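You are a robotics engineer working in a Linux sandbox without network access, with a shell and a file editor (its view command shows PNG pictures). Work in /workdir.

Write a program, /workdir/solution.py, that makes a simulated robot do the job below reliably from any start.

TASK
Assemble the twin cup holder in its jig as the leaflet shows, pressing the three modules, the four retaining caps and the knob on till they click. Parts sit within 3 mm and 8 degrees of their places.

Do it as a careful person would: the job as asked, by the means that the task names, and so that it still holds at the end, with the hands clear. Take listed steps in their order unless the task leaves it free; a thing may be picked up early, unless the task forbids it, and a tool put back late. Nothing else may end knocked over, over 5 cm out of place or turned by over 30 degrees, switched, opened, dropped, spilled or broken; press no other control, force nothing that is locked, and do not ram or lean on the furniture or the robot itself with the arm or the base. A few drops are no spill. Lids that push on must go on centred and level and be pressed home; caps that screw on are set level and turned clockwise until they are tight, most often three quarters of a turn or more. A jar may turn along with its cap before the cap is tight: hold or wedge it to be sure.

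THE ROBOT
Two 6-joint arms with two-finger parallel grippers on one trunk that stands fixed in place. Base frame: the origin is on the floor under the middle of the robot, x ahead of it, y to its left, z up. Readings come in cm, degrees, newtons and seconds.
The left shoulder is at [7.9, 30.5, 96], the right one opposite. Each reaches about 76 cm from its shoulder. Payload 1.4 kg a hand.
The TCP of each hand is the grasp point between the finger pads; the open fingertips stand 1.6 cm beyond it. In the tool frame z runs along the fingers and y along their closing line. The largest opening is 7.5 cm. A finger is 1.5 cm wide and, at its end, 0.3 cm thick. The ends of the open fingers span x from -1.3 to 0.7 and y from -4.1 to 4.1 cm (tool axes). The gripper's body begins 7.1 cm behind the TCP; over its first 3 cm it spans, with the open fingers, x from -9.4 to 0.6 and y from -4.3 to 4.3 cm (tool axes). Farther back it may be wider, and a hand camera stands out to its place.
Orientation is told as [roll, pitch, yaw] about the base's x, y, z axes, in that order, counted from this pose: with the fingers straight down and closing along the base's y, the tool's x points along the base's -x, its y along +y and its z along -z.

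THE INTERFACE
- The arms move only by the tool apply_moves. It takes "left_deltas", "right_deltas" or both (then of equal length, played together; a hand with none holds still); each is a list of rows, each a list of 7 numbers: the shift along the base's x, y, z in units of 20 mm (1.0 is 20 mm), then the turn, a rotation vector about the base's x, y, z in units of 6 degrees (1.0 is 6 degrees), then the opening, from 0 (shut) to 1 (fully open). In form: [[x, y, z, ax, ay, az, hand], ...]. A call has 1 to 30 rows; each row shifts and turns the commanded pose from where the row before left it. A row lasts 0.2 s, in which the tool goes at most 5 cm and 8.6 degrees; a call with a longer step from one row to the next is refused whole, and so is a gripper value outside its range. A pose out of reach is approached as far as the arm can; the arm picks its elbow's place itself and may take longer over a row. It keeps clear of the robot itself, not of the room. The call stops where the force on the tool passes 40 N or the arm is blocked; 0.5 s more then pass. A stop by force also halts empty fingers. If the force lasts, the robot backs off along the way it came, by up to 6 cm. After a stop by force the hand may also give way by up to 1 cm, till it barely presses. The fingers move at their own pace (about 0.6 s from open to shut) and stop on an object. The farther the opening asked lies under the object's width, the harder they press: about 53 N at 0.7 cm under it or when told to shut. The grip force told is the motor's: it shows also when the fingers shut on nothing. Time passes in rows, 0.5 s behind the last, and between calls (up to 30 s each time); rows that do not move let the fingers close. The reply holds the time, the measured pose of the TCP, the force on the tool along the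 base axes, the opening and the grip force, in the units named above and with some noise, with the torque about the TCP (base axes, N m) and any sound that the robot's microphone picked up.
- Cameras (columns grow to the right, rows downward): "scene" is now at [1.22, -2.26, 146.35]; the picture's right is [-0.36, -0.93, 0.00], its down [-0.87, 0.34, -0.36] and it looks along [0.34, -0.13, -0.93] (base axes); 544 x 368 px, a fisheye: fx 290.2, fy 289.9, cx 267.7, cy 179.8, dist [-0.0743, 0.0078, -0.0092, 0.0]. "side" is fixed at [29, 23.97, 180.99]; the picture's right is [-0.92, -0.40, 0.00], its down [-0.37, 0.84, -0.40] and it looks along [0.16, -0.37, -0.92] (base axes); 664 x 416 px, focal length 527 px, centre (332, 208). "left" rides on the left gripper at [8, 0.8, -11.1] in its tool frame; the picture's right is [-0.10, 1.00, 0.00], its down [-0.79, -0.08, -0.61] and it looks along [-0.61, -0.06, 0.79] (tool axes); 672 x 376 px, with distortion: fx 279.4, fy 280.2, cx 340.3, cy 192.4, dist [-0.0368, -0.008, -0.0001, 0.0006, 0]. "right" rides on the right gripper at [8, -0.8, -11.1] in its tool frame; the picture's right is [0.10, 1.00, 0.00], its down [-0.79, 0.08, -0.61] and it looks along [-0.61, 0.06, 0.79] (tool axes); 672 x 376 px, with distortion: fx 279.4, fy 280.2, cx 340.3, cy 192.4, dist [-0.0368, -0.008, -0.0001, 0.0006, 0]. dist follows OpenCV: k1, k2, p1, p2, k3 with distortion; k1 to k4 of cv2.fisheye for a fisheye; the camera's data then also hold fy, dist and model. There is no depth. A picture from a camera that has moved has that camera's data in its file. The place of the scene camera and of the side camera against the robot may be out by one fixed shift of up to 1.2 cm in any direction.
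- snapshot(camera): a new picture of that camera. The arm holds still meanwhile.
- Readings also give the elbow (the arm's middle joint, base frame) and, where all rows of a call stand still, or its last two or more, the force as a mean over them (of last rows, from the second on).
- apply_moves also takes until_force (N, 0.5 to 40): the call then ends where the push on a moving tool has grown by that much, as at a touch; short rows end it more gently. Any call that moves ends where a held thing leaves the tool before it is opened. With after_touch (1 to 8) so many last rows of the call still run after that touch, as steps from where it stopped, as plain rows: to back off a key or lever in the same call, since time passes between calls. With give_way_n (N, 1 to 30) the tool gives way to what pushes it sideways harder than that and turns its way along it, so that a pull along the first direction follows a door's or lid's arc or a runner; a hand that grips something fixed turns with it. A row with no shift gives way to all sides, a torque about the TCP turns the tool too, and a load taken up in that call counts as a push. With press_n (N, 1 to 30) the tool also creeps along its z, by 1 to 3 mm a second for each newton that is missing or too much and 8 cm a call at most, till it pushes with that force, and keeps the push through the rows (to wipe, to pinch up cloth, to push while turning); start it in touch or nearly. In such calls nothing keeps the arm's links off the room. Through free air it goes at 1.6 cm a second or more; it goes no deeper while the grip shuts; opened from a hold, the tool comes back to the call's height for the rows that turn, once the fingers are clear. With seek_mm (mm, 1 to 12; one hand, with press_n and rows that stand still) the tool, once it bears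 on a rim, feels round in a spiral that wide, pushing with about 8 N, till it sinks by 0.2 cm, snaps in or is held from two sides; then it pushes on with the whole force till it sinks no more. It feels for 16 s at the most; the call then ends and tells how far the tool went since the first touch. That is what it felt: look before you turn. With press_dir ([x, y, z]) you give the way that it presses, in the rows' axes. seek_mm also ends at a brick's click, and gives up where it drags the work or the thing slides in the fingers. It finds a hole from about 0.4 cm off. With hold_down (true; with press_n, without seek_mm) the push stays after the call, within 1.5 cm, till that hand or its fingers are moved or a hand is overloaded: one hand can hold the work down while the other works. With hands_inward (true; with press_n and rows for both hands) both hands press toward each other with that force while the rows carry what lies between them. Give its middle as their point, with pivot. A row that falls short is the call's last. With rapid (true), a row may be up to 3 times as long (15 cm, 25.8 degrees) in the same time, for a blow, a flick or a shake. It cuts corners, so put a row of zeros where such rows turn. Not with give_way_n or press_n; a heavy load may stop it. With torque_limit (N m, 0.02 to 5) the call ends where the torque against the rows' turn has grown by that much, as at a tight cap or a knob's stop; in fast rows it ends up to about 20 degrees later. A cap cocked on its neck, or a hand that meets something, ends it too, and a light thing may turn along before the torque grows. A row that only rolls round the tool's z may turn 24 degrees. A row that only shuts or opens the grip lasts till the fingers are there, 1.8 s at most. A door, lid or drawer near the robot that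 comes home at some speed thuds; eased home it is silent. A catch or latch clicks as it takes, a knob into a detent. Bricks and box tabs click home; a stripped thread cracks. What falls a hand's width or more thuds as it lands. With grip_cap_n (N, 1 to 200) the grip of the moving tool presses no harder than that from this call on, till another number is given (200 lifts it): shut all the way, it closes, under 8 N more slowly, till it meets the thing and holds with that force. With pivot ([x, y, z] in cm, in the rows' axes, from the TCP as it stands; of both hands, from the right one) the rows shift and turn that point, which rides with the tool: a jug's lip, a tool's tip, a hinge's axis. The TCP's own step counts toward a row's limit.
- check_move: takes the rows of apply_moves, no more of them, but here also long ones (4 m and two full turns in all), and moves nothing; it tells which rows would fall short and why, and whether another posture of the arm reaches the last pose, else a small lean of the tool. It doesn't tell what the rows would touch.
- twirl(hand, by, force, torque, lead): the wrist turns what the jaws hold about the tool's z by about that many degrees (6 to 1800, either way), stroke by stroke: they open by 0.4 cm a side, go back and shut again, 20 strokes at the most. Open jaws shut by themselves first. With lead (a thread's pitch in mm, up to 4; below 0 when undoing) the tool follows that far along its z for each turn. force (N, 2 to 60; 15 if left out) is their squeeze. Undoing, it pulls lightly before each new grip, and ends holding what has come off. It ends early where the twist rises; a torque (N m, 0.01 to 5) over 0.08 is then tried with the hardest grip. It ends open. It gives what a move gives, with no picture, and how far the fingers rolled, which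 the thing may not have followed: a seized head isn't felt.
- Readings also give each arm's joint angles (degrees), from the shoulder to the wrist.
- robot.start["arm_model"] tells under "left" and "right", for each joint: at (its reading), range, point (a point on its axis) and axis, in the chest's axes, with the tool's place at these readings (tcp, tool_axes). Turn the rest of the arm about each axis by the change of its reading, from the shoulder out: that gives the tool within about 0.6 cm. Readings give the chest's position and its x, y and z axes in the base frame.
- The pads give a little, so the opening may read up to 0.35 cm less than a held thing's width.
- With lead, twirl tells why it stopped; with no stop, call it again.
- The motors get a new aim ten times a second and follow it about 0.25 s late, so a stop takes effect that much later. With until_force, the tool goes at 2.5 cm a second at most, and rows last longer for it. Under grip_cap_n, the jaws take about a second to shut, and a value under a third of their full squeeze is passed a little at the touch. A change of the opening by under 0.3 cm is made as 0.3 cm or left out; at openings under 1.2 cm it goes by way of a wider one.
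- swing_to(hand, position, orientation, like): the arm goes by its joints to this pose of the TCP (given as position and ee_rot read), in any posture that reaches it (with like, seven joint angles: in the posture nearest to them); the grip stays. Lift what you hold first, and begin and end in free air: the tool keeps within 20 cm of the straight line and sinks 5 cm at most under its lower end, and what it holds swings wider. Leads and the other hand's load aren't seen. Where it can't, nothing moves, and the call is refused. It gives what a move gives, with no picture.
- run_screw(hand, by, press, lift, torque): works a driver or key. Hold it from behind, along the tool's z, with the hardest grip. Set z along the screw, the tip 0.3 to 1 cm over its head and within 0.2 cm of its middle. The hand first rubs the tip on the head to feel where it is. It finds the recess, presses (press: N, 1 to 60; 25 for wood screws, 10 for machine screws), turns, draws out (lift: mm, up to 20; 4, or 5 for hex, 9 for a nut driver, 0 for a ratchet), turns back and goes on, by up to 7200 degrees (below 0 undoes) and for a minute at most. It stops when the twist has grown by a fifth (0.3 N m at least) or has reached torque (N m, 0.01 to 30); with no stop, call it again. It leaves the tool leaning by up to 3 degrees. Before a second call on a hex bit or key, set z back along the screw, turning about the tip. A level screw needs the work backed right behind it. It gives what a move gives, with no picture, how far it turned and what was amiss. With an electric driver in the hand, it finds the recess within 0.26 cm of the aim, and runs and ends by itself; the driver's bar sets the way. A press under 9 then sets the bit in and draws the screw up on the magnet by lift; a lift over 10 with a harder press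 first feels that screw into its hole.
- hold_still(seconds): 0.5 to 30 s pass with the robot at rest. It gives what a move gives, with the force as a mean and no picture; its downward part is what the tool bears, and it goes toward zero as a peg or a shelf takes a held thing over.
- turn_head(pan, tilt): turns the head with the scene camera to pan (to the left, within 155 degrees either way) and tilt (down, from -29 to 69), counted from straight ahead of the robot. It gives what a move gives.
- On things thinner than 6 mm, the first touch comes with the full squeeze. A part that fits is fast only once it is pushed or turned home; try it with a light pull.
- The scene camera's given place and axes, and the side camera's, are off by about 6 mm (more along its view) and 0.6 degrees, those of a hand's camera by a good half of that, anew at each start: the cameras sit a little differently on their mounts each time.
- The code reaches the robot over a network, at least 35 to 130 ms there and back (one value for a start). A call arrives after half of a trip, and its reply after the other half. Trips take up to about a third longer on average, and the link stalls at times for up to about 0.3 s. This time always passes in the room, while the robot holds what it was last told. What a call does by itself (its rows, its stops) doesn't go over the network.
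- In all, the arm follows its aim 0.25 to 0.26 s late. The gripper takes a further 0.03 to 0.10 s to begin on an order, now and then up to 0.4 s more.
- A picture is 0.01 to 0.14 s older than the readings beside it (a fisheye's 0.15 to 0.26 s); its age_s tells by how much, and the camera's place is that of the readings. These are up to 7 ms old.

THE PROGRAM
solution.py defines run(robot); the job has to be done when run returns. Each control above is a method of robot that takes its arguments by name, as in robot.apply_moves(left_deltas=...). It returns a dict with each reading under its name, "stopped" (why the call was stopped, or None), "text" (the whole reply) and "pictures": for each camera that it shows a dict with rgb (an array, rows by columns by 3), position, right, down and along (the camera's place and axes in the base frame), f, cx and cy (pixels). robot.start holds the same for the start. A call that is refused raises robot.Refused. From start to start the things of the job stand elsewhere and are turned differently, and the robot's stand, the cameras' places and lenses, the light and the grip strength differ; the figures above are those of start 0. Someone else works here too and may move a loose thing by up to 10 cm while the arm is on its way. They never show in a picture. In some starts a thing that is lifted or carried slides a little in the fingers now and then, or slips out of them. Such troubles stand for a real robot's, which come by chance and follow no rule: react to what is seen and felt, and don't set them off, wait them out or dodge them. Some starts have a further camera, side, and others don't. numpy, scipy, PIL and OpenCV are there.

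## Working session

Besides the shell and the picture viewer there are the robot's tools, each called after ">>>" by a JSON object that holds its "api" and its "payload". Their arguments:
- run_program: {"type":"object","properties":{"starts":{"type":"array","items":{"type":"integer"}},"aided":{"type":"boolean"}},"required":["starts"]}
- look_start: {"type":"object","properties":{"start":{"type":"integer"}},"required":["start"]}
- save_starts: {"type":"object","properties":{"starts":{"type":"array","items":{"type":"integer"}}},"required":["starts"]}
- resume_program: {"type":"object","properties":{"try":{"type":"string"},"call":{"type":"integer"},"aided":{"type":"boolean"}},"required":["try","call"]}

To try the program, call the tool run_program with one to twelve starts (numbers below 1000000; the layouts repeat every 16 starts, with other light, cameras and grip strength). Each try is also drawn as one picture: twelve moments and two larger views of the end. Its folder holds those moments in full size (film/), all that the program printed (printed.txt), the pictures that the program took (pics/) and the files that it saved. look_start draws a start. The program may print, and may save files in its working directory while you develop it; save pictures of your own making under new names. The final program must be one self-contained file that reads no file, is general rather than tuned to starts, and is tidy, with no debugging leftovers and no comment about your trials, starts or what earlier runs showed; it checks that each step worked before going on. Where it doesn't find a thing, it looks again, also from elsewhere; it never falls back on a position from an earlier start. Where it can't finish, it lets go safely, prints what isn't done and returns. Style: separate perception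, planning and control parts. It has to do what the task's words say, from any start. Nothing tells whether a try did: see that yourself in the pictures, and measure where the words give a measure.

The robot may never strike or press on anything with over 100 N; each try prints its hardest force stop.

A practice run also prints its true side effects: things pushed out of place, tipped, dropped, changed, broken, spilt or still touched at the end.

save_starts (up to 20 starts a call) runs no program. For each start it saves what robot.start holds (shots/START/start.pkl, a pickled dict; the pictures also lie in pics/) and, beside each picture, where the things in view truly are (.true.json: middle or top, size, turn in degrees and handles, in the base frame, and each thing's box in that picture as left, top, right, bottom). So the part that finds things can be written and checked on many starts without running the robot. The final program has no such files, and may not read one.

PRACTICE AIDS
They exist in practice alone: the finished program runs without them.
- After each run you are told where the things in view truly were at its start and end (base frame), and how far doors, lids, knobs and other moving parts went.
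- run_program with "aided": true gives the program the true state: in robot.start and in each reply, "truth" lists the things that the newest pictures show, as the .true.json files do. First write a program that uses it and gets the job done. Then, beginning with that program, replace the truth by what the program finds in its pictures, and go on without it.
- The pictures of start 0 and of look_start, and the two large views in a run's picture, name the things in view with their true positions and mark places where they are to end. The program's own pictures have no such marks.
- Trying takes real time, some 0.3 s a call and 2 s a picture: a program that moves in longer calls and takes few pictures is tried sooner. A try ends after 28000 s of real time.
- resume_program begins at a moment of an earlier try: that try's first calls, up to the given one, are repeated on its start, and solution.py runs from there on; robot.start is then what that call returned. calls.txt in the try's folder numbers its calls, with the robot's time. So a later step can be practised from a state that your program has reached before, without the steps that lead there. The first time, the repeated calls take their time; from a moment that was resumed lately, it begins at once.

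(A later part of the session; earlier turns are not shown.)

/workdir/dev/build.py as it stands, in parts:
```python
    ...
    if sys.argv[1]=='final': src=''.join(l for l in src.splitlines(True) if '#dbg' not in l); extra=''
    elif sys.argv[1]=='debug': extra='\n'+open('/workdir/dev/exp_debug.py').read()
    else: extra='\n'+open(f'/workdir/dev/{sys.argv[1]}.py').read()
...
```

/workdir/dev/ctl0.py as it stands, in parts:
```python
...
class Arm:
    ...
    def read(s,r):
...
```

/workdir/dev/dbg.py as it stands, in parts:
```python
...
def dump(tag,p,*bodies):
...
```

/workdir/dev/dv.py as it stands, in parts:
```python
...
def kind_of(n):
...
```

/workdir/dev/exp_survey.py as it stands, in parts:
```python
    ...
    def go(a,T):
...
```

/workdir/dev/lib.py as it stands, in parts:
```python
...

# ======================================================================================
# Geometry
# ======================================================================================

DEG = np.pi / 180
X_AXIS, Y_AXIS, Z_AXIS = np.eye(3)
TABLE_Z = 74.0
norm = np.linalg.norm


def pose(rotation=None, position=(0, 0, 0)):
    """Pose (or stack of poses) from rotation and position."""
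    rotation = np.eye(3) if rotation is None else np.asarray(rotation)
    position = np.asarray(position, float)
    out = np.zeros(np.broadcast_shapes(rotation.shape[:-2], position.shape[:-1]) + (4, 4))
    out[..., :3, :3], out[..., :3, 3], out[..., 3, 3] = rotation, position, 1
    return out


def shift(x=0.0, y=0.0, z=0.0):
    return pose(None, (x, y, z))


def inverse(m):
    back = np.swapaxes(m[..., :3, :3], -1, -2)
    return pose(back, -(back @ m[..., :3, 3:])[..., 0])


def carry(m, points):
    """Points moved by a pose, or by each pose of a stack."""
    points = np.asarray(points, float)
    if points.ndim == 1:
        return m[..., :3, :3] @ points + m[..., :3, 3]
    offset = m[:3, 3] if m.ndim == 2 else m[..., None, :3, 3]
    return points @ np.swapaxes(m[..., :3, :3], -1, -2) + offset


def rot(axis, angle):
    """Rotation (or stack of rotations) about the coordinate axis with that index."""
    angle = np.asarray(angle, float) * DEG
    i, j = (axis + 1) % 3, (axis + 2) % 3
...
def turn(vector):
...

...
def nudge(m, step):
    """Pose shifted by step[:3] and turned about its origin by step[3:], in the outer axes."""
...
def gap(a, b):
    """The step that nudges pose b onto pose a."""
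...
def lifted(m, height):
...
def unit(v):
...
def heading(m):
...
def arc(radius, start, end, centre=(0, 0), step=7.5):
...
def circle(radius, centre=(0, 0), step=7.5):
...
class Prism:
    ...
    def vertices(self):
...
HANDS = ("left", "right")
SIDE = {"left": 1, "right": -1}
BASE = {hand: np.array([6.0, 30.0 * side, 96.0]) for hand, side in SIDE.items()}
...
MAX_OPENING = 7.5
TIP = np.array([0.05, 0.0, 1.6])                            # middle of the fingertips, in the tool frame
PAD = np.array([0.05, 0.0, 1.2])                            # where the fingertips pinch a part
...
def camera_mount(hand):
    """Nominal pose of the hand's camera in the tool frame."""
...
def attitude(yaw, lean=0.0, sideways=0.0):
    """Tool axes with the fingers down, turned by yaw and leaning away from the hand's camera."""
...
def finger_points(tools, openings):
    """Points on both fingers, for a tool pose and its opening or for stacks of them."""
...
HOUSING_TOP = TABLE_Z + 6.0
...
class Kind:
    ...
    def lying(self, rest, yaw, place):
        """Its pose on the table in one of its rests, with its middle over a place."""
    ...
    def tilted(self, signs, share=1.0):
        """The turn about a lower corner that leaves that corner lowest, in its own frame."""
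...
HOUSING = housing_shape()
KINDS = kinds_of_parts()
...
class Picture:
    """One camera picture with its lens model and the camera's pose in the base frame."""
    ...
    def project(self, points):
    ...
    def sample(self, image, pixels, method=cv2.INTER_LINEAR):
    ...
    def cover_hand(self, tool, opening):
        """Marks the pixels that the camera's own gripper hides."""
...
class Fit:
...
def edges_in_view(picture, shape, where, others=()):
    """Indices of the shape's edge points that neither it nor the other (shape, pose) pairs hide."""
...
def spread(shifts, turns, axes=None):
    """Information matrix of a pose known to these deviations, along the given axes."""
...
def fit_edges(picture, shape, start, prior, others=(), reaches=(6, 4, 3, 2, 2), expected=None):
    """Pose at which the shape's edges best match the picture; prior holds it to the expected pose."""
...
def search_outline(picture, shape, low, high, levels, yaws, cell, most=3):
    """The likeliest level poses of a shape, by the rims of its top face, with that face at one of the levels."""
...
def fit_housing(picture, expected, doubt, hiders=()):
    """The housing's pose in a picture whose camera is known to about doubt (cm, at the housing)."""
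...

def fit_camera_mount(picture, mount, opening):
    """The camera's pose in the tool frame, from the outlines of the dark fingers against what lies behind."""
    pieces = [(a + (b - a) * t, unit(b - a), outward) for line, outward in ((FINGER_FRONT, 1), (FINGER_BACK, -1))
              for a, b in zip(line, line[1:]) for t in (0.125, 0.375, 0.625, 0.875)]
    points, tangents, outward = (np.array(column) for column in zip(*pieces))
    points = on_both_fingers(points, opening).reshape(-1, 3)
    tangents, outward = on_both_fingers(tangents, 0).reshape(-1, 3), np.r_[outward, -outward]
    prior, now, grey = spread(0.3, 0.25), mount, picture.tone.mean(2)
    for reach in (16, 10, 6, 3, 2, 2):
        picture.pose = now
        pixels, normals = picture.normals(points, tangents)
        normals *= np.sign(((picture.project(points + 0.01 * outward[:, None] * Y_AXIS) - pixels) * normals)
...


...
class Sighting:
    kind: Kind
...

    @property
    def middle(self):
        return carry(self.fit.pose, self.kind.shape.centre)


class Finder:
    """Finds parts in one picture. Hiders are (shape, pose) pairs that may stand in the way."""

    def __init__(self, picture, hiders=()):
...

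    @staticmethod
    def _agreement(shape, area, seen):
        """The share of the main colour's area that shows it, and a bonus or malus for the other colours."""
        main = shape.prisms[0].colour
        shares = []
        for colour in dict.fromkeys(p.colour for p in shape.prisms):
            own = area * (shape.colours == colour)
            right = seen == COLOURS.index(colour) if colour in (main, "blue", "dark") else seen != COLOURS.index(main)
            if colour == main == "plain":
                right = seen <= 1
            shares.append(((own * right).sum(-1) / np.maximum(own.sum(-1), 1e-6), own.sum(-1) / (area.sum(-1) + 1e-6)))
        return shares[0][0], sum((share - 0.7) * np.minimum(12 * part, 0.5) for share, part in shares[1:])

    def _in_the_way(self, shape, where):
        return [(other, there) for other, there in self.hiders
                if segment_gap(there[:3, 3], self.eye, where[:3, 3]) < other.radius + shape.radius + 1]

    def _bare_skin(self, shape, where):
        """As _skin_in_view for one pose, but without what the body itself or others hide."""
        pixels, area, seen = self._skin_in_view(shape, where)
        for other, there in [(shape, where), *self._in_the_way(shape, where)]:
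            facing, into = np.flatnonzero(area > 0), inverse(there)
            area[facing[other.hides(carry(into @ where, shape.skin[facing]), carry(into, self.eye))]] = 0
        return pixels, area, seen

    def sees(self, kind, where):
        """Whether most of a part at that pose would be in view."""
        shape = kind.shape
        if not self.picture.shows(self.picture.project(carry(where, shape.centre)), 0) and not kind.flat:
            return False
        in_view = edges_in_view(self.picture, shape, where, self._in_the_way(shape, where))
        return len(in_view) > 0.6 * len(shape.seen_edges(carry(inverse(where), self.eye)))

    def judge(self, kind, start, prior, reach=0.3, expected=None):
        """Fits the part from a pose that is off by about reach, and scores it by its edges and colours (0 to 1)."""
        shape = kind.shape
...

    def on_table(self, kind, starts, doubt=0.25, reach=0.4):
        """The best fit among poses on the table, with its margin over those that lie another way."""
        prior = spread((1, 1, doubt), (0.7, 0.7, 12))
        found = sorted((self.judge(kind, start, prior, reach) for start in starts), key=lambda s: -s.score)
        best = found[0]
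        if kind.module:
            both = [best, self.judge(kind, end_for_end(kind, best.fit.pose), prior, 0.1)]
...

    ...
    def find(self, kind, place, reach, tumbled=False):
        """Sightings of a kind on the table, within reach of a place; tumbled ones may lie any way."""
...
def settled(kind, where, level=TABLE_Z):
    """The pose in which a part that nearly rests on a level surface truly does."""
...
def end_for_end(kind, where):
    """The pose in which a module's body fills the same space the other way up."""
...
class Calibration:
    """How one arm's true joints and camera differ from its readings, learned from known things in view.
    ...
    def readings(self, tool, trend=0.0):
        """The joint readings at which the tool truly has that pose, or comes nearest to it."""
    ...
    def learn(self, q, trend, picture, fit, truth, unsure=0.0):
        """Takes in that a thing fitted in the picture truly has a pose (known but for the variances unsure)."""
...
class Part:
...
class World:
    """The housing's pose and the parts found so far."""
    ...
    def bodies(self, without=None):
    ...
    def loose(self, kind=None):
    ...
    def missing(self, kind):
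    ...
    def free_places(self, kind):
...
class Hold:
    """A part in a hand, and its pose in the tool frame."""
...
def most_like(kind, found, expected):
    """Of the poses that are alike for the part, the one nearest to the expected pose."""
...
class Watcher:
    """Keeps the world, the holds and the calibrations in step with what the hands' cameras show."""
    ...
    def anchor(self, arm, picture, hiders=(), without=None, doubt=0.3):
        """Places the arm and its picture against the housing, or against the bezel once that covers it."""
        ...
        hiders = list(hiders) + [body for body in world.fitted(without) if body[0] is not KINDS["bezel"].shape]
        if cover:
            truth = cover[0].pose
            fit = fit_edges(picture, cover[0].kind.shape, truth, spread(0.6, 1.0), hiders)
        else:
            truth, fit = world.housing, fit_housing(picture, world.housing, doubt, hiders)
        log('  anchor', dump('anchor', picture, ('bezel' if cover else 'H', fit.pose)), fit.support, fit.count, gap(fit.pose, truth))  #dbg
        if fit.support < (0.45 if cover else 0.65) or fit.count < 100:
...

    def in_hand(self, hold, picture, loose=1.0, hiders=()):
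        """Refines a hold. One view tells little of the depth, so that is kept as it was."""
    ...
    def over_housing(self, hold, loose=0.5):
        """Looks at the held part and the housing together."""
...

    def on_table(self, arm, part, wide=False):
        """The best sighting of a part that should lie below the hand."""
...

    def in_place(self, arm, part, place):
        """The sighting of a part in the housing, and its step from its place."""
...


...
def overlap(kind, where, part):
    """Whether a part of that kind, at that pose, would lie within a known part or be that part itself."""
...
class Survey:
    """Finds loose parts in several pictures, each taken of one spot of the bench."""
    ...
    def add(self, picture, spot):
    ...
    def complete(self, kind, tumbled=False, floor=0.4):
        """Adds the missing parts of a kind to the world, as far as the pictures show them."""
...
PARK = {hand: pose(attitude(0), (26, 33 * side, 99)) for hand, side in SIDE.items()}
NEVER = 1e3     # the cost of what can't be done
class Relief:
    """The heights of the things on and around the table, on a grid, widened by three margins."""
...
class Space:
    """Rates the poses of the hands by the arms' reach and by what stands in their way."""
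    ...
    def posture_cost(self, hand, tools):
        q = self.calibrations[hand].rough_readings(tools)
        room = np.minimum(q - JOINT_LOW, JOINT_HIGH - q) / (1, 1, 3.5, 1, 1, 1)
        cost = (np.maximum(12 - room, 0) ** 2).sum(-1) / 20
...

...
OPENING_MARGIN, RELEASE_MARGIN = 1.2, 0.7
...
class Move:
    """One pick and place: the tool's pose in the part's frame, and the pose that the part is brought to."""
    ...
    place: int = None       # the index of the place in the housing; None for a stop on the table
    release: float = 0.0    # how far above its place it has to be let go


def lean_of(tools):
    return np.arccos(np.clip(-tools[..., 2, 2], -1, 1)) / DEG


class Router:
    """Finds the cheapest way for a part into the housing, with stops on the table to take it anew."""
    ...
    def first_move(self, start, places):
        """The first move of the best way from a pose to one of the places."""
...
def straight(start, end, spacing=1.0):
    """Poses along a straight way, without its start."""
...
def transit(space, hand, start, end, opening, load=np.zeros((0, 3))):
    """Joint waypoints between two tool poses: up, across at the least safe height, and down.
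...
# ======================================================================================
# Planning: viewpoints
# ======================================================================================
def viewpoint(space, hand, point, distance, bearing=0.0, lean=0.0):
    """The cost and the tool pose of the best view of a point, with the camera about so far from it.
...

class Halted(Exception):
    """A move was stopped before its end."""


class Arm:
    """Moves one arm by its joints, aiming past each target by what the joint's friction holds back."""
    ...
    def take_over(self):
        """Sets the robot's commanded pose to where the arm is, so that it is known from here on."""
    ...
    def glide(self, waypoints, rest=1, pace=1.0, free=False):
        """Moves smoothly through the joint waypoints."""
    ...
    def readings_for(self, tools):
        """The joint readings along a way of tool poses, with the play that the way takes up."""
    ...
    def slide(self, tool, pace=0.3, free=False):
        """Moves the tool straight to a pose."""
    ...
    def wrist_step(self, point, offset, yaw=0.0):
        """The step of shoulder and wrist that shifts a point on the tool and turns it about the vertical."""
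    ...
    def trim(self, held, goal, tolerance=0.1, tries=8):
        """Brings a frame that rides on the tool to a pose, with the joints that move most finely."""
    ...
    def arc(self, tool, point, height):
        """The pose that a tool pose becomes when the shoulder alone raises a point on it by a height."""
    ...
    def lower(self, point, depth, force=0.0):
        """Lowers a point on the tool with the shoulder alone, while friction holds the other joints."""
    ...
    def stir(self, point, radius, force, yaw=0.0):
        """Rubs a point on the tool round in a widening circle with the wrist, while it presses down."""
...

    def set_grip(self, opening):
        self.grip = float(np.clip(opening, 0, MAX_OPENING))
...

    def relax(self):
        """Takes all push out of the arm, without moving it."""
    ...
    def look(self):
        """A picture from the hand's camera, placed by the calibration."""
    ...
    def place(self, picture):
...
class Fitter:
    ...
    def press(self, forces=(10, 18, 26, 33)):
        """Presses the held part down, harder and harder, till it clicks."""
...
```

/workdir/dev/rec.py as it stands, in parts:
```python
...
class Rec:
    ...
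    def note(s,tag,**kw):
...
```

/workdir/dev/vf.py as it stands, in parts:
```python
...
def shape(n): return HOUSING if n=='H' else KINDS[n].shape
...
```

```bash
cd /workdir/dev; python - <<'E'
def sub(f,old,new):
    s=open('src/'+f).read(); assert old in s,(f,old[:60]); open('src/'+f,'w').write(s.replace(old,new,1))
# --- housing at the start
sub('45_search.py','''def fit_camera_mount(''','''def discover_housing(picture):
    """The housing's fit in a picture, wherever it stands before the robot, or None.

    The bezel has the same outline, but its size in the picture shows that it lies lower.
    """
    starts = []
    for _, start in search_outline(picture, HOUSING, (25, -55), (80, 40), HOUSING_TOP + np.array([-2, 0, 2]),
                                   np.arange(-118, -61, 4), 0.3, 20):
        if all(norm(start[:2, 3] - other[:2, 3]) > 5 for other in starts):
            starts.append(start)
    reaches = (10, 8, 6, 4, 3, 2, 2) if picture.pose[2, 3] < 125 else (3, 2, 2, 2)
    fits = [fit_edges(picture, HOUSING, start, spread(3, 5), (), reaches) for start in starts[:3]]
    return max((fit for fit in fits if fit.support > 0.8 and fit.count > 200 and abs(fit.pose[2, 3] - HOUSING_TOP) < 2.8),
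               key=lambda fit: fit.support, default=None)


def agreed_housing(fits):
    """The housing's pose from its fits by camera; those that don't ride on a hand are placed best."""
    best = max(fits.values(), key=lambda fit: fit.support).pose
    rows = np.array([(*fit.pose[:2, 3], heading(fit.pose), 1 if camera in HANDS else 4) for camera, fit in fits.items()
                     if norm(fit.pose[:2, 3] - best[:2, 3]) < 8])
    x, y, yaw = np.average(rows[:, :3], 0, rows[:, 3])
    return pose(rot(2, yaw), (x, y, HOUSING_TOP))


def fit_camera_mount(''')
# --- hollow test
sub('47_finding.py','''    def on_table(self, kind, starts, doubt=0.25, reach=0.4):''','''    def hollow(self, kind, where):
        """Whether the upper end of a round part shows a hole."""
        end = kind.height * (where[2, 2] > 0)
        middle, rim = (self.picture.sample(self.picture.tone, self.picture.project(
            carry(where, np.c_[circle(radius, step=30), np.full(12, end)]))).mean() for radius in (0.15, 0.65))
        return middle < 0.75 * rim

    def on_table(self, kind, starts, doubt=0.25, reach=0.4):''')
sub('47_finding.py','''        found = sorted((self.judge(kind, start, prior, reach) for start in starts), key=lambda s: -s.score)
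        best = found[0]
''','''        found = [self.judge(kind, start, prior, reach) for start in starts]
        for sighting in found:
            up = sighting.fit.pose[2, 2]
            if not kind.folds and not kind.flat and abs(up) > 0.7 and self.hollow(kind, sighting.fit.pose) == (up > 0):
                sighting.score *= 0.5
        found.sort(key=lambda s: -s.score)
        best = found[0]
''')
sub('60_clearance.py','/ (1, 1, 3.5, 1, 1, 1)','/ (1, 1, 4.7, 1, 1, 1)')

s=open('src/57_watch.py').read()
s=s.replace('''    @property
    def now(self):
        return self.arm.tool @ self.pose
''','''    @property
    def now(self):
        return self.arm.tool @ self.pose

    @property
    def firm(self):
        return not self.arm.grip and self.arm.width > 0.5 * self.width
''')
s=s.replace('''        if cover:
            truth = cover[0].pose
            fit = fit_edges(picture, cover[0].kind.shape, truth, spread(0.6, 1.0), hiders)
        else:
            truth, fit = world.housing, fit_housing(picture, world.housing, doubt, hiders)
''','''        shape, truth = (cover[0].kind.shape, cover[0].pose) if cover else (HOUSING, world.housing)
        if len(edges_in_view(picture, shape, truth)) < 150:
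            return False
        fit = fit_edges(picture, shape, truth, spread(0.6, 1.0), hiders) if cover else fit_housing(
            picture, truth, doubt, hiders)
''')
a,b=s.index('    def on_table(self, arm'),s.index('    def in_place(')
s=s[:a]+'''    @staticmethod
    def _believe(part, sighting):
        """Takes in a sighting of a loose part. A module is turned end for end only on the stronger evidence."""
        kind, where = part.kind, sighting.fit.pose
        if kind.module:
            opposed = where[:3, 2] @ part.pose[:3, 2] < -0.5
            lead = part.certainty + sighting.margin * (-1 if opposed else 1)
            where = end_for_end(kind, where) if opposed and lead > 0 else where
            part.certainty = min(abs(lead), 1.0)
        part.pose = settled(kind, most_like(kind, where, part.pose))

    def locate(self, arm, part):
        """Finds a loose part anew near where it should lie, and its neighbours with it."""
        world, kind, picture = self.world, part.kind, arm.look()
        self.anchor(arm, picture, [(p.kind.shape, p.pose) for p in world.loose()])
        finder, others = Finder(picture, world.bodies(part)), [p for p in world.parts if p is not part]
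        found = [finder.on_table(kind, [part.pose]), *finder.find(kind, part.middle, 3.0)]
        if max(s.score for s in found) < 0.7:
            found += finder.find(kind, part.middle, 4.0, tumbled=True)
        best = max((s for s in found if not any(overlap(kind, s.fit.pose, p) for p in others)),
                   key=lambda s: s.score, default=None)
        if best: log('  locate', kind.name, dump('locate', picture, (kind.name, best.fit.pose)), best.score, best.margin, part.certainty, gap(most_like(kind, best.fit.pose, part.pose), part.pose))  #dbg
        if best is None or best.score < 0.5:
            return False
        drift = shift(*best.middle - part.middle)
        self._believe(part, best)
        for other in world.loose():
            if other is not part and norm(other.middle - part.middle) < 9 + other.kind.shape.radius:
                finder.hiders = world.bodies(other)
                sighting = finder.on_table(other.kind, [other.pose, drift @ other.pose], reach=0.6)
                if sighting.score > 0.65 and norm(sighting.middle - other.middle) < 2:
                    self._believe(other, sighting)
        return True

'''+s[b:]
open('src/57_watch.py','w').write(s)

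sub('62_grasps.py','''    release: float = 0.0    # how far above its place it has to be let go
''','''    release: float = 0.0    # how far above its place it has to be let go
    drag: bool = False      # whether it is drawn over the table, with one finger on top of it
''')
open('src/63_drags.py','w').write('''# ======================================================================================
# Planning: drawing in a part that lies too far out to be gripped
# ======================================================================================

DRAG_COST = 22.0
FLANK_SLOPE = 0.2


def plan_drag(space, part):
    """The best move that draws a part nearer. The hand lies on its side, which is how it reaches farthest."""
    kind = part.kind
    skin = carry(part.pose, kind.shape.skin)
    top = skin[skin[:, 2] > skin[:, 2].max() - 0.1]
    leans, rolls, beyond = (grid.ravel() for grid in np.meshgrid(
        np.arange(50, 76, 2.5), (-90, 90), (1.2, 0.8, 0.4, 0.0, -0.4)))
    moves = []
    for hand, swerve, length in itertools.product(HANDS, np.arange(-40, 41, 10), (9.0, 6.0)):
        away = part.middle - BASE[hand]
        yaw = np.arctan2(away[1], away[0]) / DEG + swerve
        away = rot(2, yaw) @ X_AXIS
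        along = (top - top.mean(0)) @ away
        edge = top.mean(0) + away * (along.min() + 1.0 if kind.flat else along.max())
        axes = attitude(yaw, leans) @ rot(2, rolls)
        tips = TIP + np.outer(-np.sign(axes[:, 2, 1]), Y_AXIS) * (MAX_OPENING / 2 + 0.3) - 0.3 * X_AXIS
        tools = pose(axes, edge + np.outer(beyond, away) - np.outer(FLANK_SLOPE * np.maximum(beyond, 0), Z_AXIS)
                     - (axes @ tips[..., None])[..., 0])
        way = np.outer(np.linspace(0, length, 7), -away)
        cost = np.max([space.cost(hand, shift(*step) @ tools, MAX_OPENING) for step in way], 0)
        cost += 2 * (1.2 - beyond) + (leans - 50) / 10 + (9 - length) + (swerve / 30) ** 2
        cost += 15 * (space.relief.height(skin[::5] + way[:, None], Relief.NEAR).max() > TABLE_Z + 0.1)
        moves.append(Move(hand, inverse(part.pose) @ tools[cost.argmin()], MAX_OPENING, shift(*way[-1]) @ part.pose,
                          DRAG_COST + cost.min(), drag=True))
    return min(moves, key=lambda move: move.cost)


def plan_move(space, world, part):
    """The next move on a part's best way into the housing."""
    move = Router(part.kind, space, world).first_move(part.pose, world.free_places(part.kind))
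    far = min(norm(part.middle[:2] - BASE[hand][:2]) for hand in HANDS) > 58
    return min(move, plan_drag(space, part), key=lambda m: m.cost) if far and move.cost > DRAG_COST else move


''')
sub('70_arm.py','''class Halted(Exception):
    """A move was stopped before its end."""
''','''class Setback(Exception):
    """A step did not work out as planned."""


class Halted(Setback):
    """A move was stopped before its end."""
''')
open('src/72_hands.py','w').write('''# ======================================================================================
# Control: both arms, and looking about
# ======================================================================================

class Hands:
    """Moves the two arms over the bench, one at a time."""

    def __init__(self, arms, world):
        self.arms, self.world = arms, world

    def space(self, without=None):
        return Space(Relief(self.world, without), {hand: arm.calibration for hand, arm in self.arms.items()})

    def _go(self, arm, tool, hold=None):
        load = carry(hold.pose, hold.part.kind.shape.skin[::5]) if hold else np.zeros((0, 3))
        arm.calibration.local = np.eye(4)
        arm.glide(transit(self.space(hold and hold.part), arm.hand, arm.tool, tool, max(arm.width, arm.grip), load),
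                  free=True)

    def park(self, but=None):
        for arm in self.arms.values():
            if arm is not but and norm(arm.tool[:3, 3] - PARK[arm.hand][:3, 3]) > 5:
                self._go(arm, PARK[arm.hand])

    def travel(self, arm, tool, hold=None):
        self.park(but=arm)
        self._go(arm, tool, hold)

    def face(self, point, distance, bearing=0.0, lean=0.0, hands=HANDS):
        """Brings a hand's camera to look at a point; gives that arm, or None if none can."""
        space, options = self.space(), []
        for hand in hands:
            cost, tool = viewpoint(space, hand, point, distance, bearing, lean)
            options.append((cost + norm(self.arms[hand].tool[:3, 3] - point) / 15, hand, tool))
        cost, hand, tool = min(options, key=lambda option: option[0])
        if cost >= NEVER:
            return None
        self.arms[hand].grip = MAX_OPENING
        self.travel(self.arms[hand], tool)
        return self.arms[hand]


def find_housing(robot, arms):
    """The housing's pose. Each arm whose camera shows it gets its first calibration from that."""
    pictures = {camera: Picture(data) for camera, data in robot.start["pictures"].items()}
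    for hand, arm in arms.items():
        arm.place(pictures[hand])
        pictures[hand].cover_hand(arm.tool, arm.width)
    for pan in (0, -30, 30, -15, None):
        fits = {camera: fit for camera, picture in pictures.items() if (fit := discover_housing(picture))}
        if fits:
            break
        if pan is None:
            raise Setback("the housing is nowhere to be seen")
        robot.turn_head(pan=pan, tilt=60)
        for arm in arms.values():
            arm.glide([arm.calibration.readings(pose(attitude(pan - 20 * SIDE[arm.hand], 20), PARK[arm.hand][:3, 3]))])
        pictures = {hand: arm.look() for hand, arm in arms.items()}
        pictures["scene"] = Picture(robot.snapshot(camera="scene")["pictures"]["scene"])
    housing = agreed_housing(fits)
    for hand, arm in arms.items():
        if hand in fits and norm(fits[hand].pose[:3, 3] - housing[:3, 3]) < 8:
            arm.calibration.learn(arm.q, arm.trend, pictures[hand], fits[hand], housing)
    return housing


class Scout:
    """Looks about with the hands' cameras, to calibrate the arms and to find the parts."""

    HOUSING_VIEWS = ((30, 0, 10), (22, 60, 5), (22, 0, 35), (22, -60, 5), (26, 30, 20), (26, -30, 20), (34, 0, 25))
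    SPOTS = [(x, y) for k, y in enumerate((-10, 6, 21)) for x in (-36, -21, -6, 9, 24)[::(-1) ** k]]

    def __init__(self, hands, watcher):
        self.hands, self.watcher, self.world = hands, watcher, hands.world

    def calibrate(self, hand):
        good = 0
        for view in self.HOUSING_VIEWS:
            arm = self.hands.face(self.world.housing[:3, 3], *view, hands=[hand])
            good += bool(arm) and self.watcher.anchor(arm, arm.look(), doubt=1.0 if arm.calibration.views else 2.5)
            if good == 4:
                return
        if good < 2:
            raise Setback(f"the {hand} hand's camera can't make out the housing")

    def _photograph(self, survey, spot, distance, bearing=0.0, hands=HANDS):
        arm = self.hands.face(spot, distance, bearing, hands=hands)
        if arm:
            picture = arm.look()
            self.watcher.anchor(arm, picture)
            survey.add(picture, spot)

    def sweep(self, offset=(0, 0), bearing=0.0, first=False):
        """Pictures of the whole bench, each spot taken by the nearer hand."""
        survey = Survey(self.world)
        spots = [carry(self.world.housing, (x + offset[0], y + offset[1], TABLE_Z - HOUSING_TOP)) for x, y in self.SPOTS]
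        for hand in HANDS:
            if first:
                self.calibrate(hand)
            for spot in spots:
                if hand == min(HANDS, key=lambda h: norm(spot - BASE[h])):
                    self._photograph(survey, spot, 33, bearing, [hand])
        return survey

    def take_stock(self):
        """Calibrates the arms and finds the parts, the large ones first."""
        kinds = sorted(KINDS.values(), key=lambda kind: -kind.shape.radius)
        survey = self.sweep(first=True)
        if not all([survey.complete(kind) for kind in kinds]):
            survey.views += self.sweep((5, -4), 30).views
            for kind in kinds:
                survey.complete(kind)

    def search(self, kind, place=None):
        """Looks for a missing part: about the place where it was last, then over the whole bench."""
        survey = Survey(self.world)
        for bearing in () if place is None else (0, 60, -60):
            self._photograph(survey, np.r_[place[:2], TABLE_Z], 30, bearing)
            if survey.complete(kind, True, 0.6):
                return
        for offset, bearing in (((0, 0), -30), ((5, -4), 30)):
            survey.views += self.sweep(offset, bearing).views
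            if survey.complete(kind, True):
                return
        raise Setback(f"a {kind.name} is nowhere to be seen")

    def inspect(self, part):
        """Looks at a module from several sides, till it is clear which end is its top."""
        for bearing in (0, 70, -70):
            if part.certainty < 0.2 and (arm := self.hands.face(part.middle, 20, bearing, 20)):
                self.watcher.locate(arm, part)


''')

open('src/80_fit.py','w').write('''# ======================================================================================
# Control: fitting a held part
# ======================================================================================

DOWN = -Z_AXIS


class Fitter:
    """Brings a held part into its place. The arm is soft, so the housing's walls can guide the part."""

    INSET = 0.25
    # For parts that go in level: how well they are aimed, and how deep they are once they have found their way.
    LEVEL = {"mat": (0.15, 0.6), "ring": (0.08, 0.3), "bezel": (0.06, 0.5), "cap": (0.06, 0.3), "knob": (0.06, 0.3)}

    def __init__(self, hold, move, watcher, space):
        self.hold, self.arm, self.kind, self.watcher, self.space = hold, hold.arm, hold.part.kind, watcher, space
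        self.goal, self.release = move.goal, move.release
        self.mouth = lifted(self.goal, self.kind.entry)

    def offset(self, point=(0, 0, 0)):
        """Where a point of the part is, in the part's axes, from where it is as the part enters."""
        return carry(inverse(self.mouth) @ self.hold.now, point) - point

    def above(self):
        """The tool's pose with the part clear over its place."""
        return lifted(self.mouth, 0.9) @ inverse(self.hold.pose)

    def _hover(self, landing, point, height, tolerance):
        """Brings the part to where the shoulder alone will lower it to a pose."""
        held = self.hold.pose @ shift(*point)
        start = self.arm.arc(landing @ inverse(self.hold.pose), held[:3, 3], height) @ held
        return self.arm.trim(held, start, tolerance)

    def _touch(self, point, depth, force=1.0):
        """Lowers the part till a point of it is so deep, or till it rests on something."""
        on_tool = carry(self.hold.pose, point)
        self.arm.lower(on_tool, self.offset(point)[2] + depth, force)
        if self.offset(point)[2] > 0.05 - depth / 2:
            self.arm.lower(on_tool, self.offset(point)[2] + depth, force + 1.2)

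    def _sink(self, force):
        """Pushes the part straight down to where it is let go."""
        arm, now = self.arm, self.hold.now
        end = lifted(self.goal, self.release - 0.1)
        tools = straight(now, end, 0.45) @ inverse(self.hold.pose)
        arm.push(arm.readings_for(tools), [force * DOWN] * len(tools), self.hold.pose[:3, 3])

    def _corners(self):
        """The corners that may go first, those best that the arm reaches with ease and the camera sees."""
        def drawback(signs):
            tool = self.mouth @ self.kind.tilted(signs) @ inverse(self.hold.pose)
            return self.space.posture_cost(self.arm.hand, tool)[0] - self.mouth[:3, :2] @ signs @ tool[:3, 0]
        ranked = sorted(self.kind.corners, key=drawback)
        return [np.array(signs) for signs in ranked[:2] if drawback(signs) < drawback(ranked[0]) + 8]

    def _corner_first(self, signs):
        """Dips one corner of the tilted part into the pocket, slides it against the walls and rights it."""
        arm, way, corner = self.arm, np.r_[signs, 0.0], self.kind.corner(signs)

        def at(height, share, inset=0.0):
            return self.mouth @ shift(*(height * Z_AXIS - inset * way)) @ self.kind.tilted(signs, share)

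        self._hover(at(-0.1, 1, self.INSET), corner, 0.55, 0.12)
        log(' hover', signs, self.offset(corner) * (*signs, 1))  #dbg
        self._touch(corner, 0.15)
        inside = -self.offset(corner)[:2] * signs
        log(' touch', self.offset(corner) * (*signs, 1))  #dbg
        if inside.min() < 0.03 or inside.max() > 0.55:
            return False
        point, push = carry(self.hold.pose, corner), self.mouth[:3, :3] @ unit(way)
        step = arm.wrist_step(point, self.mouth[:3, :2] @ (signs * (inside + 0.03)) + 0.1 * DOWN) * (0, 1, 0, 1, 1, 0)
        step[1] = max(step[1], 0.05)
        arm.push([arm.q + step] * 4, np.outer((1.5, 1.5, 2, 3), DOWN) + np.outer((1, 2, 2.3, 2.3), push), point, 0)
        depth = self.offset(corner)[2]
        log(' bias', self.offset(corner) * (*signs, 1))  #dbg
        if (self.offset(corner)[:2] * signs).max() > 0.7:
            return False
        poses = [at(depth - lower, share) for lower, share in zip((0.03, 0.08, 0.15, 0.25, 0.4), (0.8, 0.6, 0.4, 0.2, 0))]
        arm.push(arm.readings_for(np.array(poses) @ inverse(self.hold.pose)),
                 3 * DOWN + np.outer((2.3, 2.3, 2, 1.5, 0.5), push), point, 0)
        log(' right', self.offset())  #dbg
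        self._sink(3.0)
        log(' sunk', self.offset())  #dbg
        return self.offset()[2] < -0.6

    def _level(self):
        """Lowers the level part, and stirs it if it comes to rest too high."""
        origin, (tolerance, deep) = np.zeros(3), self.LEVEL[self.kind.name]
        self._hover(self.mouth, origin, 0.35, tolerance)
        log(' hover', self.offset())  #dbg
        self._touch(origin, deep + 0.1)
        log(' touch', self.offset())  #dbg
        for radius in (0.15, 0.25):
            if self.offset()[2] > -deep:
                self.arm.stir(self.hold.pose[:3, 3], radius, 1.5, 0.5 * (self.kind.shape.radius > 6))
                log(' stir', self.offset())  #dbg
        if self.offset()[2] > -deep:
            return False
        if self.offset()[2] > 0.2 + self.release - self.kind.entry:
            self._sink(2.0)
            log(' sunk', self.offset())  #dbg
        return True

    def _seen_inside(self):
        """Whether the picture shows the part within its place."""
        self.arm.relax()
        self.watcher.over_housing(self.hold)
        offset = self.offset()
        log(' seen', offset)  #dbg
        return norm(offset[:2]) < 0.35 and offset[2] < -min(0.5, 0.5 * self.kind.entry)

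    def insert(self):
        """Tries till the part has gone in."""
        for attempt in range(5):
            self.watcher.over_housing(self.hold)
            corners = self._corners() if self.kind.corners else None
            felt = self._corner_first(corners[attempt % len(corners)]) if corners else self._level()
            seen = self._seen_inside()
            log('ATTEMPT', self.kind.name, attempt, felt, seen)  #dbg
            if seen:
                return
            self.arm.slide(self.above(), 0.2)
        raise Setback(f"a {self.kind.name} won't go into its place")

    def regrip_high(self):
        """Takes a module that stands in its pocket higher up, if the fingers would meet the housing."""
        arm, hold = self.arm, self.hold
        top = carry(self.goal, self.kind.shape.prisms[0].vertices())[:, 2].max()
        lowest = finger_points(self.goal @ inverse(hold.pose), arm.width)[:, 2].min()
        if lowest < HOUSING_TOP + 0.15:
            arm.set_grip(hold.width + RELEASE_MARGIN)
            arm.slide(lifted(arm.tool, top - 0.35 - finger_points(arm.tool, arm.width)[:, 2].min()), 0.15)
            arm.set_grip(0)
            log(' regrip', arm.width, lowest - HOUSING_TOP)  #dbg
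            hold.pose = inverse(arm.tool) @ lifted(self.goal, 0.2)


''')
sub('70_arm.py','''    def set_grip(self, opening):''','''    def press(self, point, forces):
        """Presses down with a point on the tool, harder and harder, till something clicks; tells whether it did."""
        before, last = self.clicks, 3.0
        target = self.q + self.wrist_step(point, -0.1 * Z_AXIS) * np.eye(6)[1]
        for force in forces:
            self.push([target] * 3, np.outer(np.linspace(last, force, 4)[1:], -Z_AXIS), point)
            last = force
            log(' press', force, carry(self.tool, point)[2] - HOUSING_TOP, self.reply[self.hand + '_wrist_force'], self.clicks - before)  #dbg
            if self.clicks > before:
                break
        self.push([target] * 3, np.outer((0.6, 0.3, 0.0), -last * Z_AXIS), point, 0)
        self.relax()
        return self.clicks > before

    def set_grip(self, opening):''')

open('src/85_handle.py','w').write('''# ======================================================================================
# Control: handling the parts
# ======================================================================================

CLICK_FORCES = (10, 18, 26, 33)


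class Handler:
    """Brings loose parts into the housing, move by move, and checks each move."""

    def __init__(self, hands, watcher, scout):
        self.hands, self.watcher, self.scout, self.world = hands, watcher, scout, hands.world
        self.lost_at = None

    def _lose(self, part, place):
        """Forgets where a part is, so that it is searched for."""
        self.world.parts.remove(part)
        self.lost_at = place
        return Setback(f"a {part.kind.name} is not where it should be")

    def _approach(self, part):
        """Plans the part's next move and hovers over it, till the plan holds for what the hand sees there."""
        for _ in range(5):
            move = plan_move(self.hands.space(part), self.world, part)
            log('plan', part.kind.name, move.hand, 'drag' * move.drag, 'lean', round(lean_of(part.pose @ move.grasp)), round(lean_of(move.goal @ move.grasp)), 'cost', float(move.cost), 'place', move.place, move.release, 'pad', carry(move.grasp, PAD))  #dbg
            if move.cost >= NEVER:
                raise Setback(f"a {part.kind.name} lies out of reach")
            arm, planned = self.hands.arms[move.hand], part.pose
            arm.grip = min(move.width + OPENING_MARGIN, MAX_OPENING)
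            height = carry(planned, part.kind.shape.vertices)[:, 2].max() - TABLE_Z
            self.hands.travel(arm, lifted(planned @ move.grasp, 3.5 if move.drag else max(4.5, height + 3)))
            if not self.watcher.locate(arm, part):
                raise self._lose(part, part.middle)
            if part.kind.module and part.certainty < 0.2:
                self.scout.inspect(part)
                part.certainty = max(part.certainty, 0.2)
                continue
            change = gap(part.pose, planned)
            if move.drag:
                move.grasp = inverse(part.pose) @ shift(*change[:3]) @ planned @ move.grasp
            cost = self.hands.space(part).cost(move.hand, (part.pose @ move.grasp)[None], arm.grip)[0]
            if norm(change[:3]) < 1.5 and norm(change[3:]) < 12 and cost < NEVER:
                return arm, move
        raise Setback(f"no grasp of a {part.kind.name} holds good")

    @staticmethod
    def _descend(arm, tool, point):
        """Comes down on a pose from above, aimed by a point on the tool."""
        arm.slide(lifted(tool, 1.8))
        arm.trim(shift(*point), lifted(tool, 1.8) @ shift(*point), 0.2)
        arm.slide(tool, 0.15)

    def _drag(self, arm, part, move):
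        start = part.pose @ move.grasp
        tip = TIP - np.sign(start[2, 1]) * Y_AXIS * MAX_OPENING / 2
        way = (move.goal - part.pose)[:3, 3] * (1, 1, 0)
        self._descend(arm, lifted(start, 0.3), tip)
        arm.lower(tip, 0.8, 2.0)
        log(' on', gap(arm.tool @ shift(*tip), start @ shift(*tip)))  #dbg
        tools = straight(arm.tool, shift(*way) @ lifted(start, -0.2), 0.6)
        arm.push(arm.readings_for(tools), [2.5 * DOWN + unit(way)] * len(tools), tip)
        log(' dragged', gap(arm.tool @ shift(*tip), start @ shift(*tip)), way)  #dbg
        arm.slide(lifted(arm.tool, 4.5))
        self.world.parts.remove(part)
        self.lost_at = part.middle + 0.6 * way

    def _pick(self, arm, part, move):
        tool = part.pose @ move.grasp
        self._descend(arm, tool, PAD)
        if part.kind.flat:
            arm.lower(PAD, max(arm.tool[2, 3] - tool[2, 3], 0) + 0.1, 0.7)
        log(' at', gap(tool @ shift(*PAD), arm.tool @ shift(*PAD)))  #dbg
        held = inverse(arm.tool) @ part.pose
        arm.set_grip(0)
        log(' grip', arm.width, move.width)  #dbg
        if abs(arm.width + 0.12 - move.width) > 0.3:
            arm.set_grip(move.width + OPENING_MARGIN)
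            arm.slide(lifted(arm.tool, 4.5))
            raise Setback(f"the grip missed a {part.kind.name}")
        return Hold(arm, part, pinched(held, move.grasp), arm.width)

    def _release(self, hold):
        arm = hold.arm
        arm.relax()
        hold.part.pose = hold.now
        arm.set_grip(hold.width + 0.1 + RELEASE_MARGIN)
        arm.slide(lifted(arm.tool, 4.5))

    def _set_down(self, hold, goal):
        arm, kind = hold.arm, hold.part.kind
        tool = goal @ inverse(hold.pose)
        self.hands.travel(arm, lifted(tool, 2.0), hold)
        arm.slide(tool, 0.15)
        arm.lower(hold.pose[:3, 3], hold.now[2, 3] - goal[2, 3] + 0.1, 0.5)
        log(' set', gap(hold.now, goal))  #dbg
        self._release(hold)
        hold.part.pose = settled(kind, hold.part.pose)

    def _poke(self, arm, part, goal, forces):
        """Presses a part that sits in its place down with the fingertips."""
        kind = part.kind
        body = kind.shape.prisms[0].vertices()
        top = kind.shape.skin[np.abs(kind.shape.skin[:, 2] - body[:, 2].max()) < 0.05].mean(0)
        arm.grip = 0.9 if kind.height > top[2] + 0.5 else 0.0
        cost, tool = plan_poke(self.hands.space(part), arm.hand, carry(goal, top), arm.grip)
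        if cost >= NEVER:
            raise Setback(f"a {kind.name} can't be pressed home")
        tool = lifted(tool, max(part.pose[2, 3] - goal[2, 3], 0))
        self.hands.travel(arm, lifted(tool, kind.height - top[2] + 1.5))
        self.watcher.anchor(arm, arm.look(), [(kind.shape, part.pose)], part)
        arm.trim(shift(*TIP), arm.arc(tool, TIP, kind.height - top[2] + 0.5) @ shift(*TIP), 0.1)
        arm.lower(TIP, arm.tool[2, 3] - tool[2, 3] + 0.2, 1.0)
        arm.lower(TIP, arm.tool[2, 3] - tool[2, 3] + part.pose[2, 3] - goal[2, 3] + 0.1, 3.0)
        log(' poke', carry(inverse(goal) @ arm.tool, TIP) - top)  #dbg
        clicked = arm.press(TIP, forces)
        arm.slide(lifted(arm.tool, 4.5))
        return clicked

    def _fit(self, hold, move):
        arm, part, kind = hold.arm, hold.part, hold.part.kind
        fitter = Fitter(hold, move, self.watcher, self.hands.space(part))
        self.hands.travel(arm, fitter.above(), hold)
        fitter.insert()
        if kind.module:
            fitter.regrip_high()
        home = not kind.clicks or arm.press(hold.pose[:3, 3], CLICK_FORCES)
        self._release(hold)
        for _ in range(3):
            sighting, step = self.watcher.in_place(arm, part, move.place)
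            if sighting.fit.support < 0.35:
                raise self._lose(part, part.middle)
            part.pose = nudge(move.goal, step)
            if home and step[2] < 0.2 or kind.clicks and _ == 1:  #dbg
                part.pose, part.place = move.goal if not kind.clicks else part.pose, move.place  #dbg
                return  #dbg
            home = self._poke(arm, part, move.goal, CLICK_FORCES if kind.clicks else (6,)) or home
        raise Setback(f"a {kind.name} won't go home")

    def advance(self, part):
        """Makes the next move on a part's way into the housing."""
        arm, move = self._approach(part)
        if move.drag:
            self._drag(arm, part, move)
            return
        hold, origin = self._pick(arm, part, move), part.pose
        try:
            arm.slide(lifted(arm.tool, 4), 0.4)
            self.watcher.in_hand(hold, arm.look(), 1.5)
            if move.place is None:
                self._set_down(hold, move.goal)
            else:
                self._fit(hold, move)
        except Setback:
            if hold.firm:
                self._set_down(hold, origin)
            elif part in self.world.parts:
                self._lose(part, carry(hold.now, part.kind.shape.centre))
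            raise


''')
sub('62_grasps.py','''def lean_of(tools):''','''def pinched(held, grasp):
    """A part's pose in the tool frame once the closing jaws have centred it and turned it into line."""
    pinch, axis = carry(inverse(held), PAD), grasp[:3, 1]
    pinch = pinch - axis * ((pinch - carry(grasp, PAD)) @ axis)
    swing = np.cross(held[:3, :3] @ axis, Y_AXIS)
    axes = turn(unit(swing) * np.arcsin(norm(swing)) / DEG) @ held[:3, :3]
    return pose(axes, PAD - axes @ pinch)


def lean_of(tools):''')
s=open('src/66_views.py').read()
s=s.replace('# Planning: viewpoints','# Planning: where to look and press from')
s=s.rstrip('\n')+'''


def plan_poke(space, hand, point, opening):
    """The cost and the tool pose of the best way to press down on a point with the fingertips."""
    away = point - BASE[hand]
    bearings, leans = (grid.ravel() for grid in np.meshgrid(np.arange(-110, 111, 10), np.arange(0, 41, 5)))
    axes = attitude(np.arctan2(away[1], away[0]) / DEG + bearings, leans)
    tools = pose(axes, point - axes @ TIP + np.outer(0.55 * np.sin(leans * DEG), Z_AXIS))
    cost = space.cost(hand, tools, opening) + (bearings / 60) ** 2 + ((leans - 5) / 10) ** 2
    return cost.min(), tools[cost.argmin()]


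'''
open('src/66_views.py','w').write(s)

open('src/90_job.py','w').write('''# ======================================================================================
# The job
# ======================================================================================

class Job:
    """Works through the leaflet."""

    SPARE_MOVES = 12

    def __init__(self, robot):
        arms = {hand: Arm(robot, hand) for hand in HANDS}
        for arm in arms.values():
            arm.take_over()
        self.world = World(find_housing(robot, arms))
        self.hands, self.watcher = Hands(arms, self.world), Watcher(self.world)
        self.scout = Scout(self.hands, self.watcher)
        self.handler = Handler(self.hands, self.watcher, self.scout)

    def fit_one(self, kind):
        """Brings one more part of a kind into the housing."""
        world, wanted = self.world, len(self.world.free_places(kind)) - 1
        for count in range(self.SPARE_MOVES):
            if world.missing(kind):
                self.scout.search(kind, self.handler.lost_at)
            try:
                self.handler.advance(min(world.loose(kind), key=lambda p: norm(p.middle - world.housing[:3, 3])))
            except Setback as setback:
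                log('SETBACK', repr(setback))  #dbg
                if count == self.SPARE_MOVES - 1:
                    raise
            if len(world.free_places(kind)) == wanted:
                return
        raise Setback(f"a {kind.name} does not get into the housing")

    def assemble(self):
        self.scout.take_stock()
        for kind in KINDS.values():
            while self.world.free_places(kind):
                self.fit_one(kind)


def run(robot):
    job = Job(robot)
    try:
        job.assemble()
    finally:
        job.hands.park()
''')
open('exp_debug.py','w').write('''# ---- development harness
import os,pickle,traceback,time,rec,json
START=int(os.getcwd().split('start')[-1].split('_')[0])
CFG=json.load(open('/workdir/dev/cfg.json'))
def save_state(job,robot):
    arms=job.hands.arms; keep={h:(a.robot,a.reply) for h,a in arms.items()}
    for a in arms.values(): a.robot=None; a.reply={k:v for k,v in a.reply.items() if k!='pictures'}
    S=dict(H=job.world.housing,parts=[(p.kind.name,p.pose,p.certainty,p.place) for p in job.world.parts],arms={h:({k:v for k,v in a.__dict__.items() if k!='calibration'},a.calibration.__dict__) for h,a in arms.items()})
    pickle.dump(S,open(f'state_{robot.n}.pkl','wb'))
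    for h,a in arms.items(): a.robot,a.reply=keep[h]
    log('STATE',robot.n,'cpu',time.process_time())
def load_state(robot,path):
    S=pickle.load(open(path,'rb')); job=Job.__new__(Job); arms={}
    for h,(d,c) in S['arms'].items():
        a=arms[h]=Arm.__new__(Arm); a.__dict__.update(d); a.robot=robot; a.calibration=Calibration.__new__(Calibration); a.calibration.__dict__.update(c)
    job.world=World(S['H']); job.world.parts=[Part(KINDS[n],w,c,p) for n,w,c,p in S['parts']]
    job.hands,job.watcher=Hands(arms,job.world),Watcher(job.world); job.scout=Scout(job.hands,job.watcher); job.handler=Handler(job.hands,job.watcher,job.scout)
    return job
def run(robot):
    robot=rec.Rec(robot); plan=CFG.get(str(START),CFG.get('all'))
    try:
        if CFG.get('resume'): robot.n=int(CFG['resume'].split('_')[-1][:-4]); job=load_state(robot,CFG['resume'])
        else: job=Job(robot); robot.note('H',H=job.world.housing); job.scout.take_stock(); save_state(job,robot)
        log('STOCK',[(k.name,job.world.missing(k)) for k in KINDS.values() if job.world.missing(k)])
        for name in plan or [k.name for k in KINDS.values() for _ in job.world.free_places(k)]:
            if name=='far':
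                far=lambda p:min(norm(p.middle[:2]-BASE[h][:2]) for h in HANDS)
                for n in range(3):
                    p=max(job.world.loose(),key=far); log('FAR',p.kind.name,far(p))
                    if far(p)<65: break
                    job.handler.advance(p)
                    if job.world.missing(p.kind): job.scout.search(p.kind,job.handler.lost_at)
            else: job.fit_one(KINDS[name]); log('DONE',name)
            save_state(job,robot)
        job.hands.park(); log('END')
    except Exception:
        log('CRASH',traceback.format_exc()[-900:]); print(traceback.format_exc()[-200:])
''')
E
python build.py debug; python -m pyflakes lib.py 2>/dev/null | head; cat > plan_test.py <<'E'
from dv import *
lay=pickle.load(open('lay.pkl','rb')); rng=np.random.default_rng(0)
def cals():
    out={}
    for h in HANDS:
        c=Calibration(h,Fit(camera_mount(h),1,1,np.eye(6))); c.values[9:15]=rng.normal(0,1,6)*[1,.6,.5,2.5,2,2]; out[h]=c
    return out
def world_of(st):
    H,P=lay[st]; H=H.copy(); H[2,3]=HOUSING_TOP; w=World(H)
    for k,c,yaw,size in P:
        K=KINDS[kind_of(k)]; w.parts.append(Part(K,K.lying(1 if K.module else 0,yaw,c)))
    return w
if __name__=='__main__':
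  for st in map(int,sys.argv[1:]):
    w=world_of(st); C=cals(); t0=time.time(); line=[]
    for K in KINDS.values():
        while w.loose(K):
            p=min(w.loose(K),key=lambda p:norm(p.middle-w.housing[:3,3])); txt=''
            for n in range(6):
                m=plan_move(Space(Relief(w,p),C),w,p)
                if m.cost>=NEVER or n==5: txt+=f' FAIL({p.pose[0,3]:.0f},{p.pose[1,3]:.0f})'; p.place=w.free_places(K)[0]; p.pose=w.housing@K.places[p.place]; break
                txt+=f' {"D"*m.drag}{m.hand[0].upper()}{lean_of(p.pose@m.grasp):.0f}>{lean_of(m.goal@m.grasp):.0f}'+(f'[{m.cost:.0f}]' if n==0 else '')
                p.pose=m.goal
                if m.place is not None: p.place=m.place; txt+=f'^{m.release}' if m.release else ''; break
                p.pose=settled(K,m.goal)
            if txt.count('>')>1+K.module or 'FAIL' in txt or m.cost>10: line.append(K.name[:4]+txt)
    print(st,f'{time.time()-t0:.0f}s',' |'.join(line),flush=True)
E
(python plan_test.py 0 1 2 3 4 5 6 7 > /tmp/p1.txt 2>&1 &) ; python plan_test.py 8 9 10 11 12 13 14 15 > /tmp/p2.txt 2>&1; sleep 5; cat /tmp/p1.txt /tmp/p2.txt
```

```text
0 5s mat L0>0[6] R15>15^1.0 |grip DL72>72[27] L45>45 R10>10^1.0 |grip L55>55[11] R20>20^1.0 |grip L40>40[8] R25>25^1.0 |lamp R0>0[14] L50>35 R15>15^1.0 |beze R12>12[12]
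1 4s mat L10>10[7] R25>25^1.0 |grip FAIL(75,8) |grip L40>40[7] R10>10^1.0 |grip L50>50[8] R25>25^1.0 |dimm R20>20[15] L50>35 R25>25^1.0 |lamp FAIL(41,-7) |beze R19>19[13]
2 5s mat L0>0[12] R35>35 R10>10^1.0 |grip L50>45[11] R25>25^1.0 |dimm R20>20[15] L50>35 R25>25^1.0 |lamp FAIL(60,-37) |char R35>35[13] L50>35 R10>10^0.5 |beze L50>50[19]
3 7s mat L0>0[6] R15>15^1.0 |grip L20>20[8] R10>10^1.0 |grip L5>5[6] R10>10^1.0 |grip L55>55[11] R20>20^1.0 |grip L10>10[7] R30>30^1.0 |dimm DR50>50[22] R20>20 L50>35 R20>20^1.0 |lamp DR75>75[28] DR50>50 R15>15 L50>35 R15>15^1.0 |beze DL75>75[32] L40>40
4 4s grip L55>55[10] R10>10^1.0 |grip L5>5[7] R25>25^1.0 |dimm FAIL(59,-35) |lamp R10>10[14] L50>35 R20>20^1.0 |beze R40>40[14] R20>20
5 7s mat DL72>72[42] L50>50 R50>50 R10>10^1.0 |grip L20>20[6] R10>10^1.0 |grip L55>55[10] R15>15^1.0 |dimm R10>10[14] R50>35 R20>20^1.0 |lamp R15>15[14] L50>35 R15>15^1.0 |char R10>10[13] L50>35 R10>10^0.5 |beze R32>32[21] R20>20
6 5s grip L55>55[8] R10>10^1.0 |grip L0>0[6] R10>10^1.0 |grip DL75>75[29] L50>50^1.0 |grip L20>20[8] R20>20^1.0 |dimm R10>10[14] L50>35 R20>20^1.0 |beze R6>6[11]
7 6s mat L0>0[7] R25>25^1.0 |grip L15>15[6] R10>10^1.0 |grip DL65>65[24] L40>40 |grip L0>0[7] R30>30^1.0 |dimm R15>15[15] L50>35 R20>20^1.0 |char R0>0[13] R50>35 R10>10^0.5 |beze R42>42[19] R20>20
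8 6s grip L25>25[7] R20>20^1.0 |grip L15>15[7] R30>30^1.0 |lamp DR75>75[29] DR50>50 R25>25 L50>35 R15>15^1.0 |char R0>0[13] R50>35 R10>10^0.5 |ring L50>50[7] R15>15 |beze R26>26[12]
9 6s mat L0>0[8] R30>30^1.5 |grip L55>55[11] R5>5^1.0 |grip DL52>52[23] L45>45^1.0 |lamp R15>15[14] R50>35 R10>10^1.0 |char R25>25[14] L50>35 R10>10^0.5 |beze R13>13[12]
10 4s grip L15>15[6] R10>10^1.0 |grip L50>50[10] R20>20^1.0 |dimm R20>20[14] L50>35 R15>15^1.0 |beze R13>13[13]
11 6s grip L25>25[8] R30>30^1.0 |dimm R0>0[14] R50>35 R20>20^1.0 |lamp R0>0[14] R50>35 R15>15^1.0 |char R0>0[13] R50>35 R10>10^0.5 |beze DL58>58[27] L40>40
12 4s grip L15>15[6] R10>10^1.0 |grip L0>0[6] R15>15^1.0 |dimm FAIL(62,-41) |lamp R0>0[14] R50>35 R15>15^1.0 |char FAIL(76,-40) |beze R13>13[12]
13 4s mat L0>0[6] R20>20^1.0 |grip DL75>75[25] L45>45 R25>25^1.0 |grip L0>0[7] R30>30^1.0 |dimm R20>20[14] L50>35 R20>20^1.0 |lamp DR52>52[38] FAIL(59,-36) |beze R30>30[11]
14 6s mat L0>0[13] R40>40 R10>10^1.0 |dimm DR72>72[28] R45>45 L50>35 R25>25^1.0 |char R20>20[13] R50>35 R10>10^0.5 |beze R45>45[13]
15 6s mat L0>0[9] R30>30^1.5 |grip L45>45[8] R10>10^1.0 |grip L10>10[7] R30>30^1.0 |dimm R40>40[15] L50>35 R20>20^1.0 |lamp DR75>75[29] DR55>55 DR50>50 R0>0 R50>35 FAIL(37,-5) |beze R13>13[12]
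```

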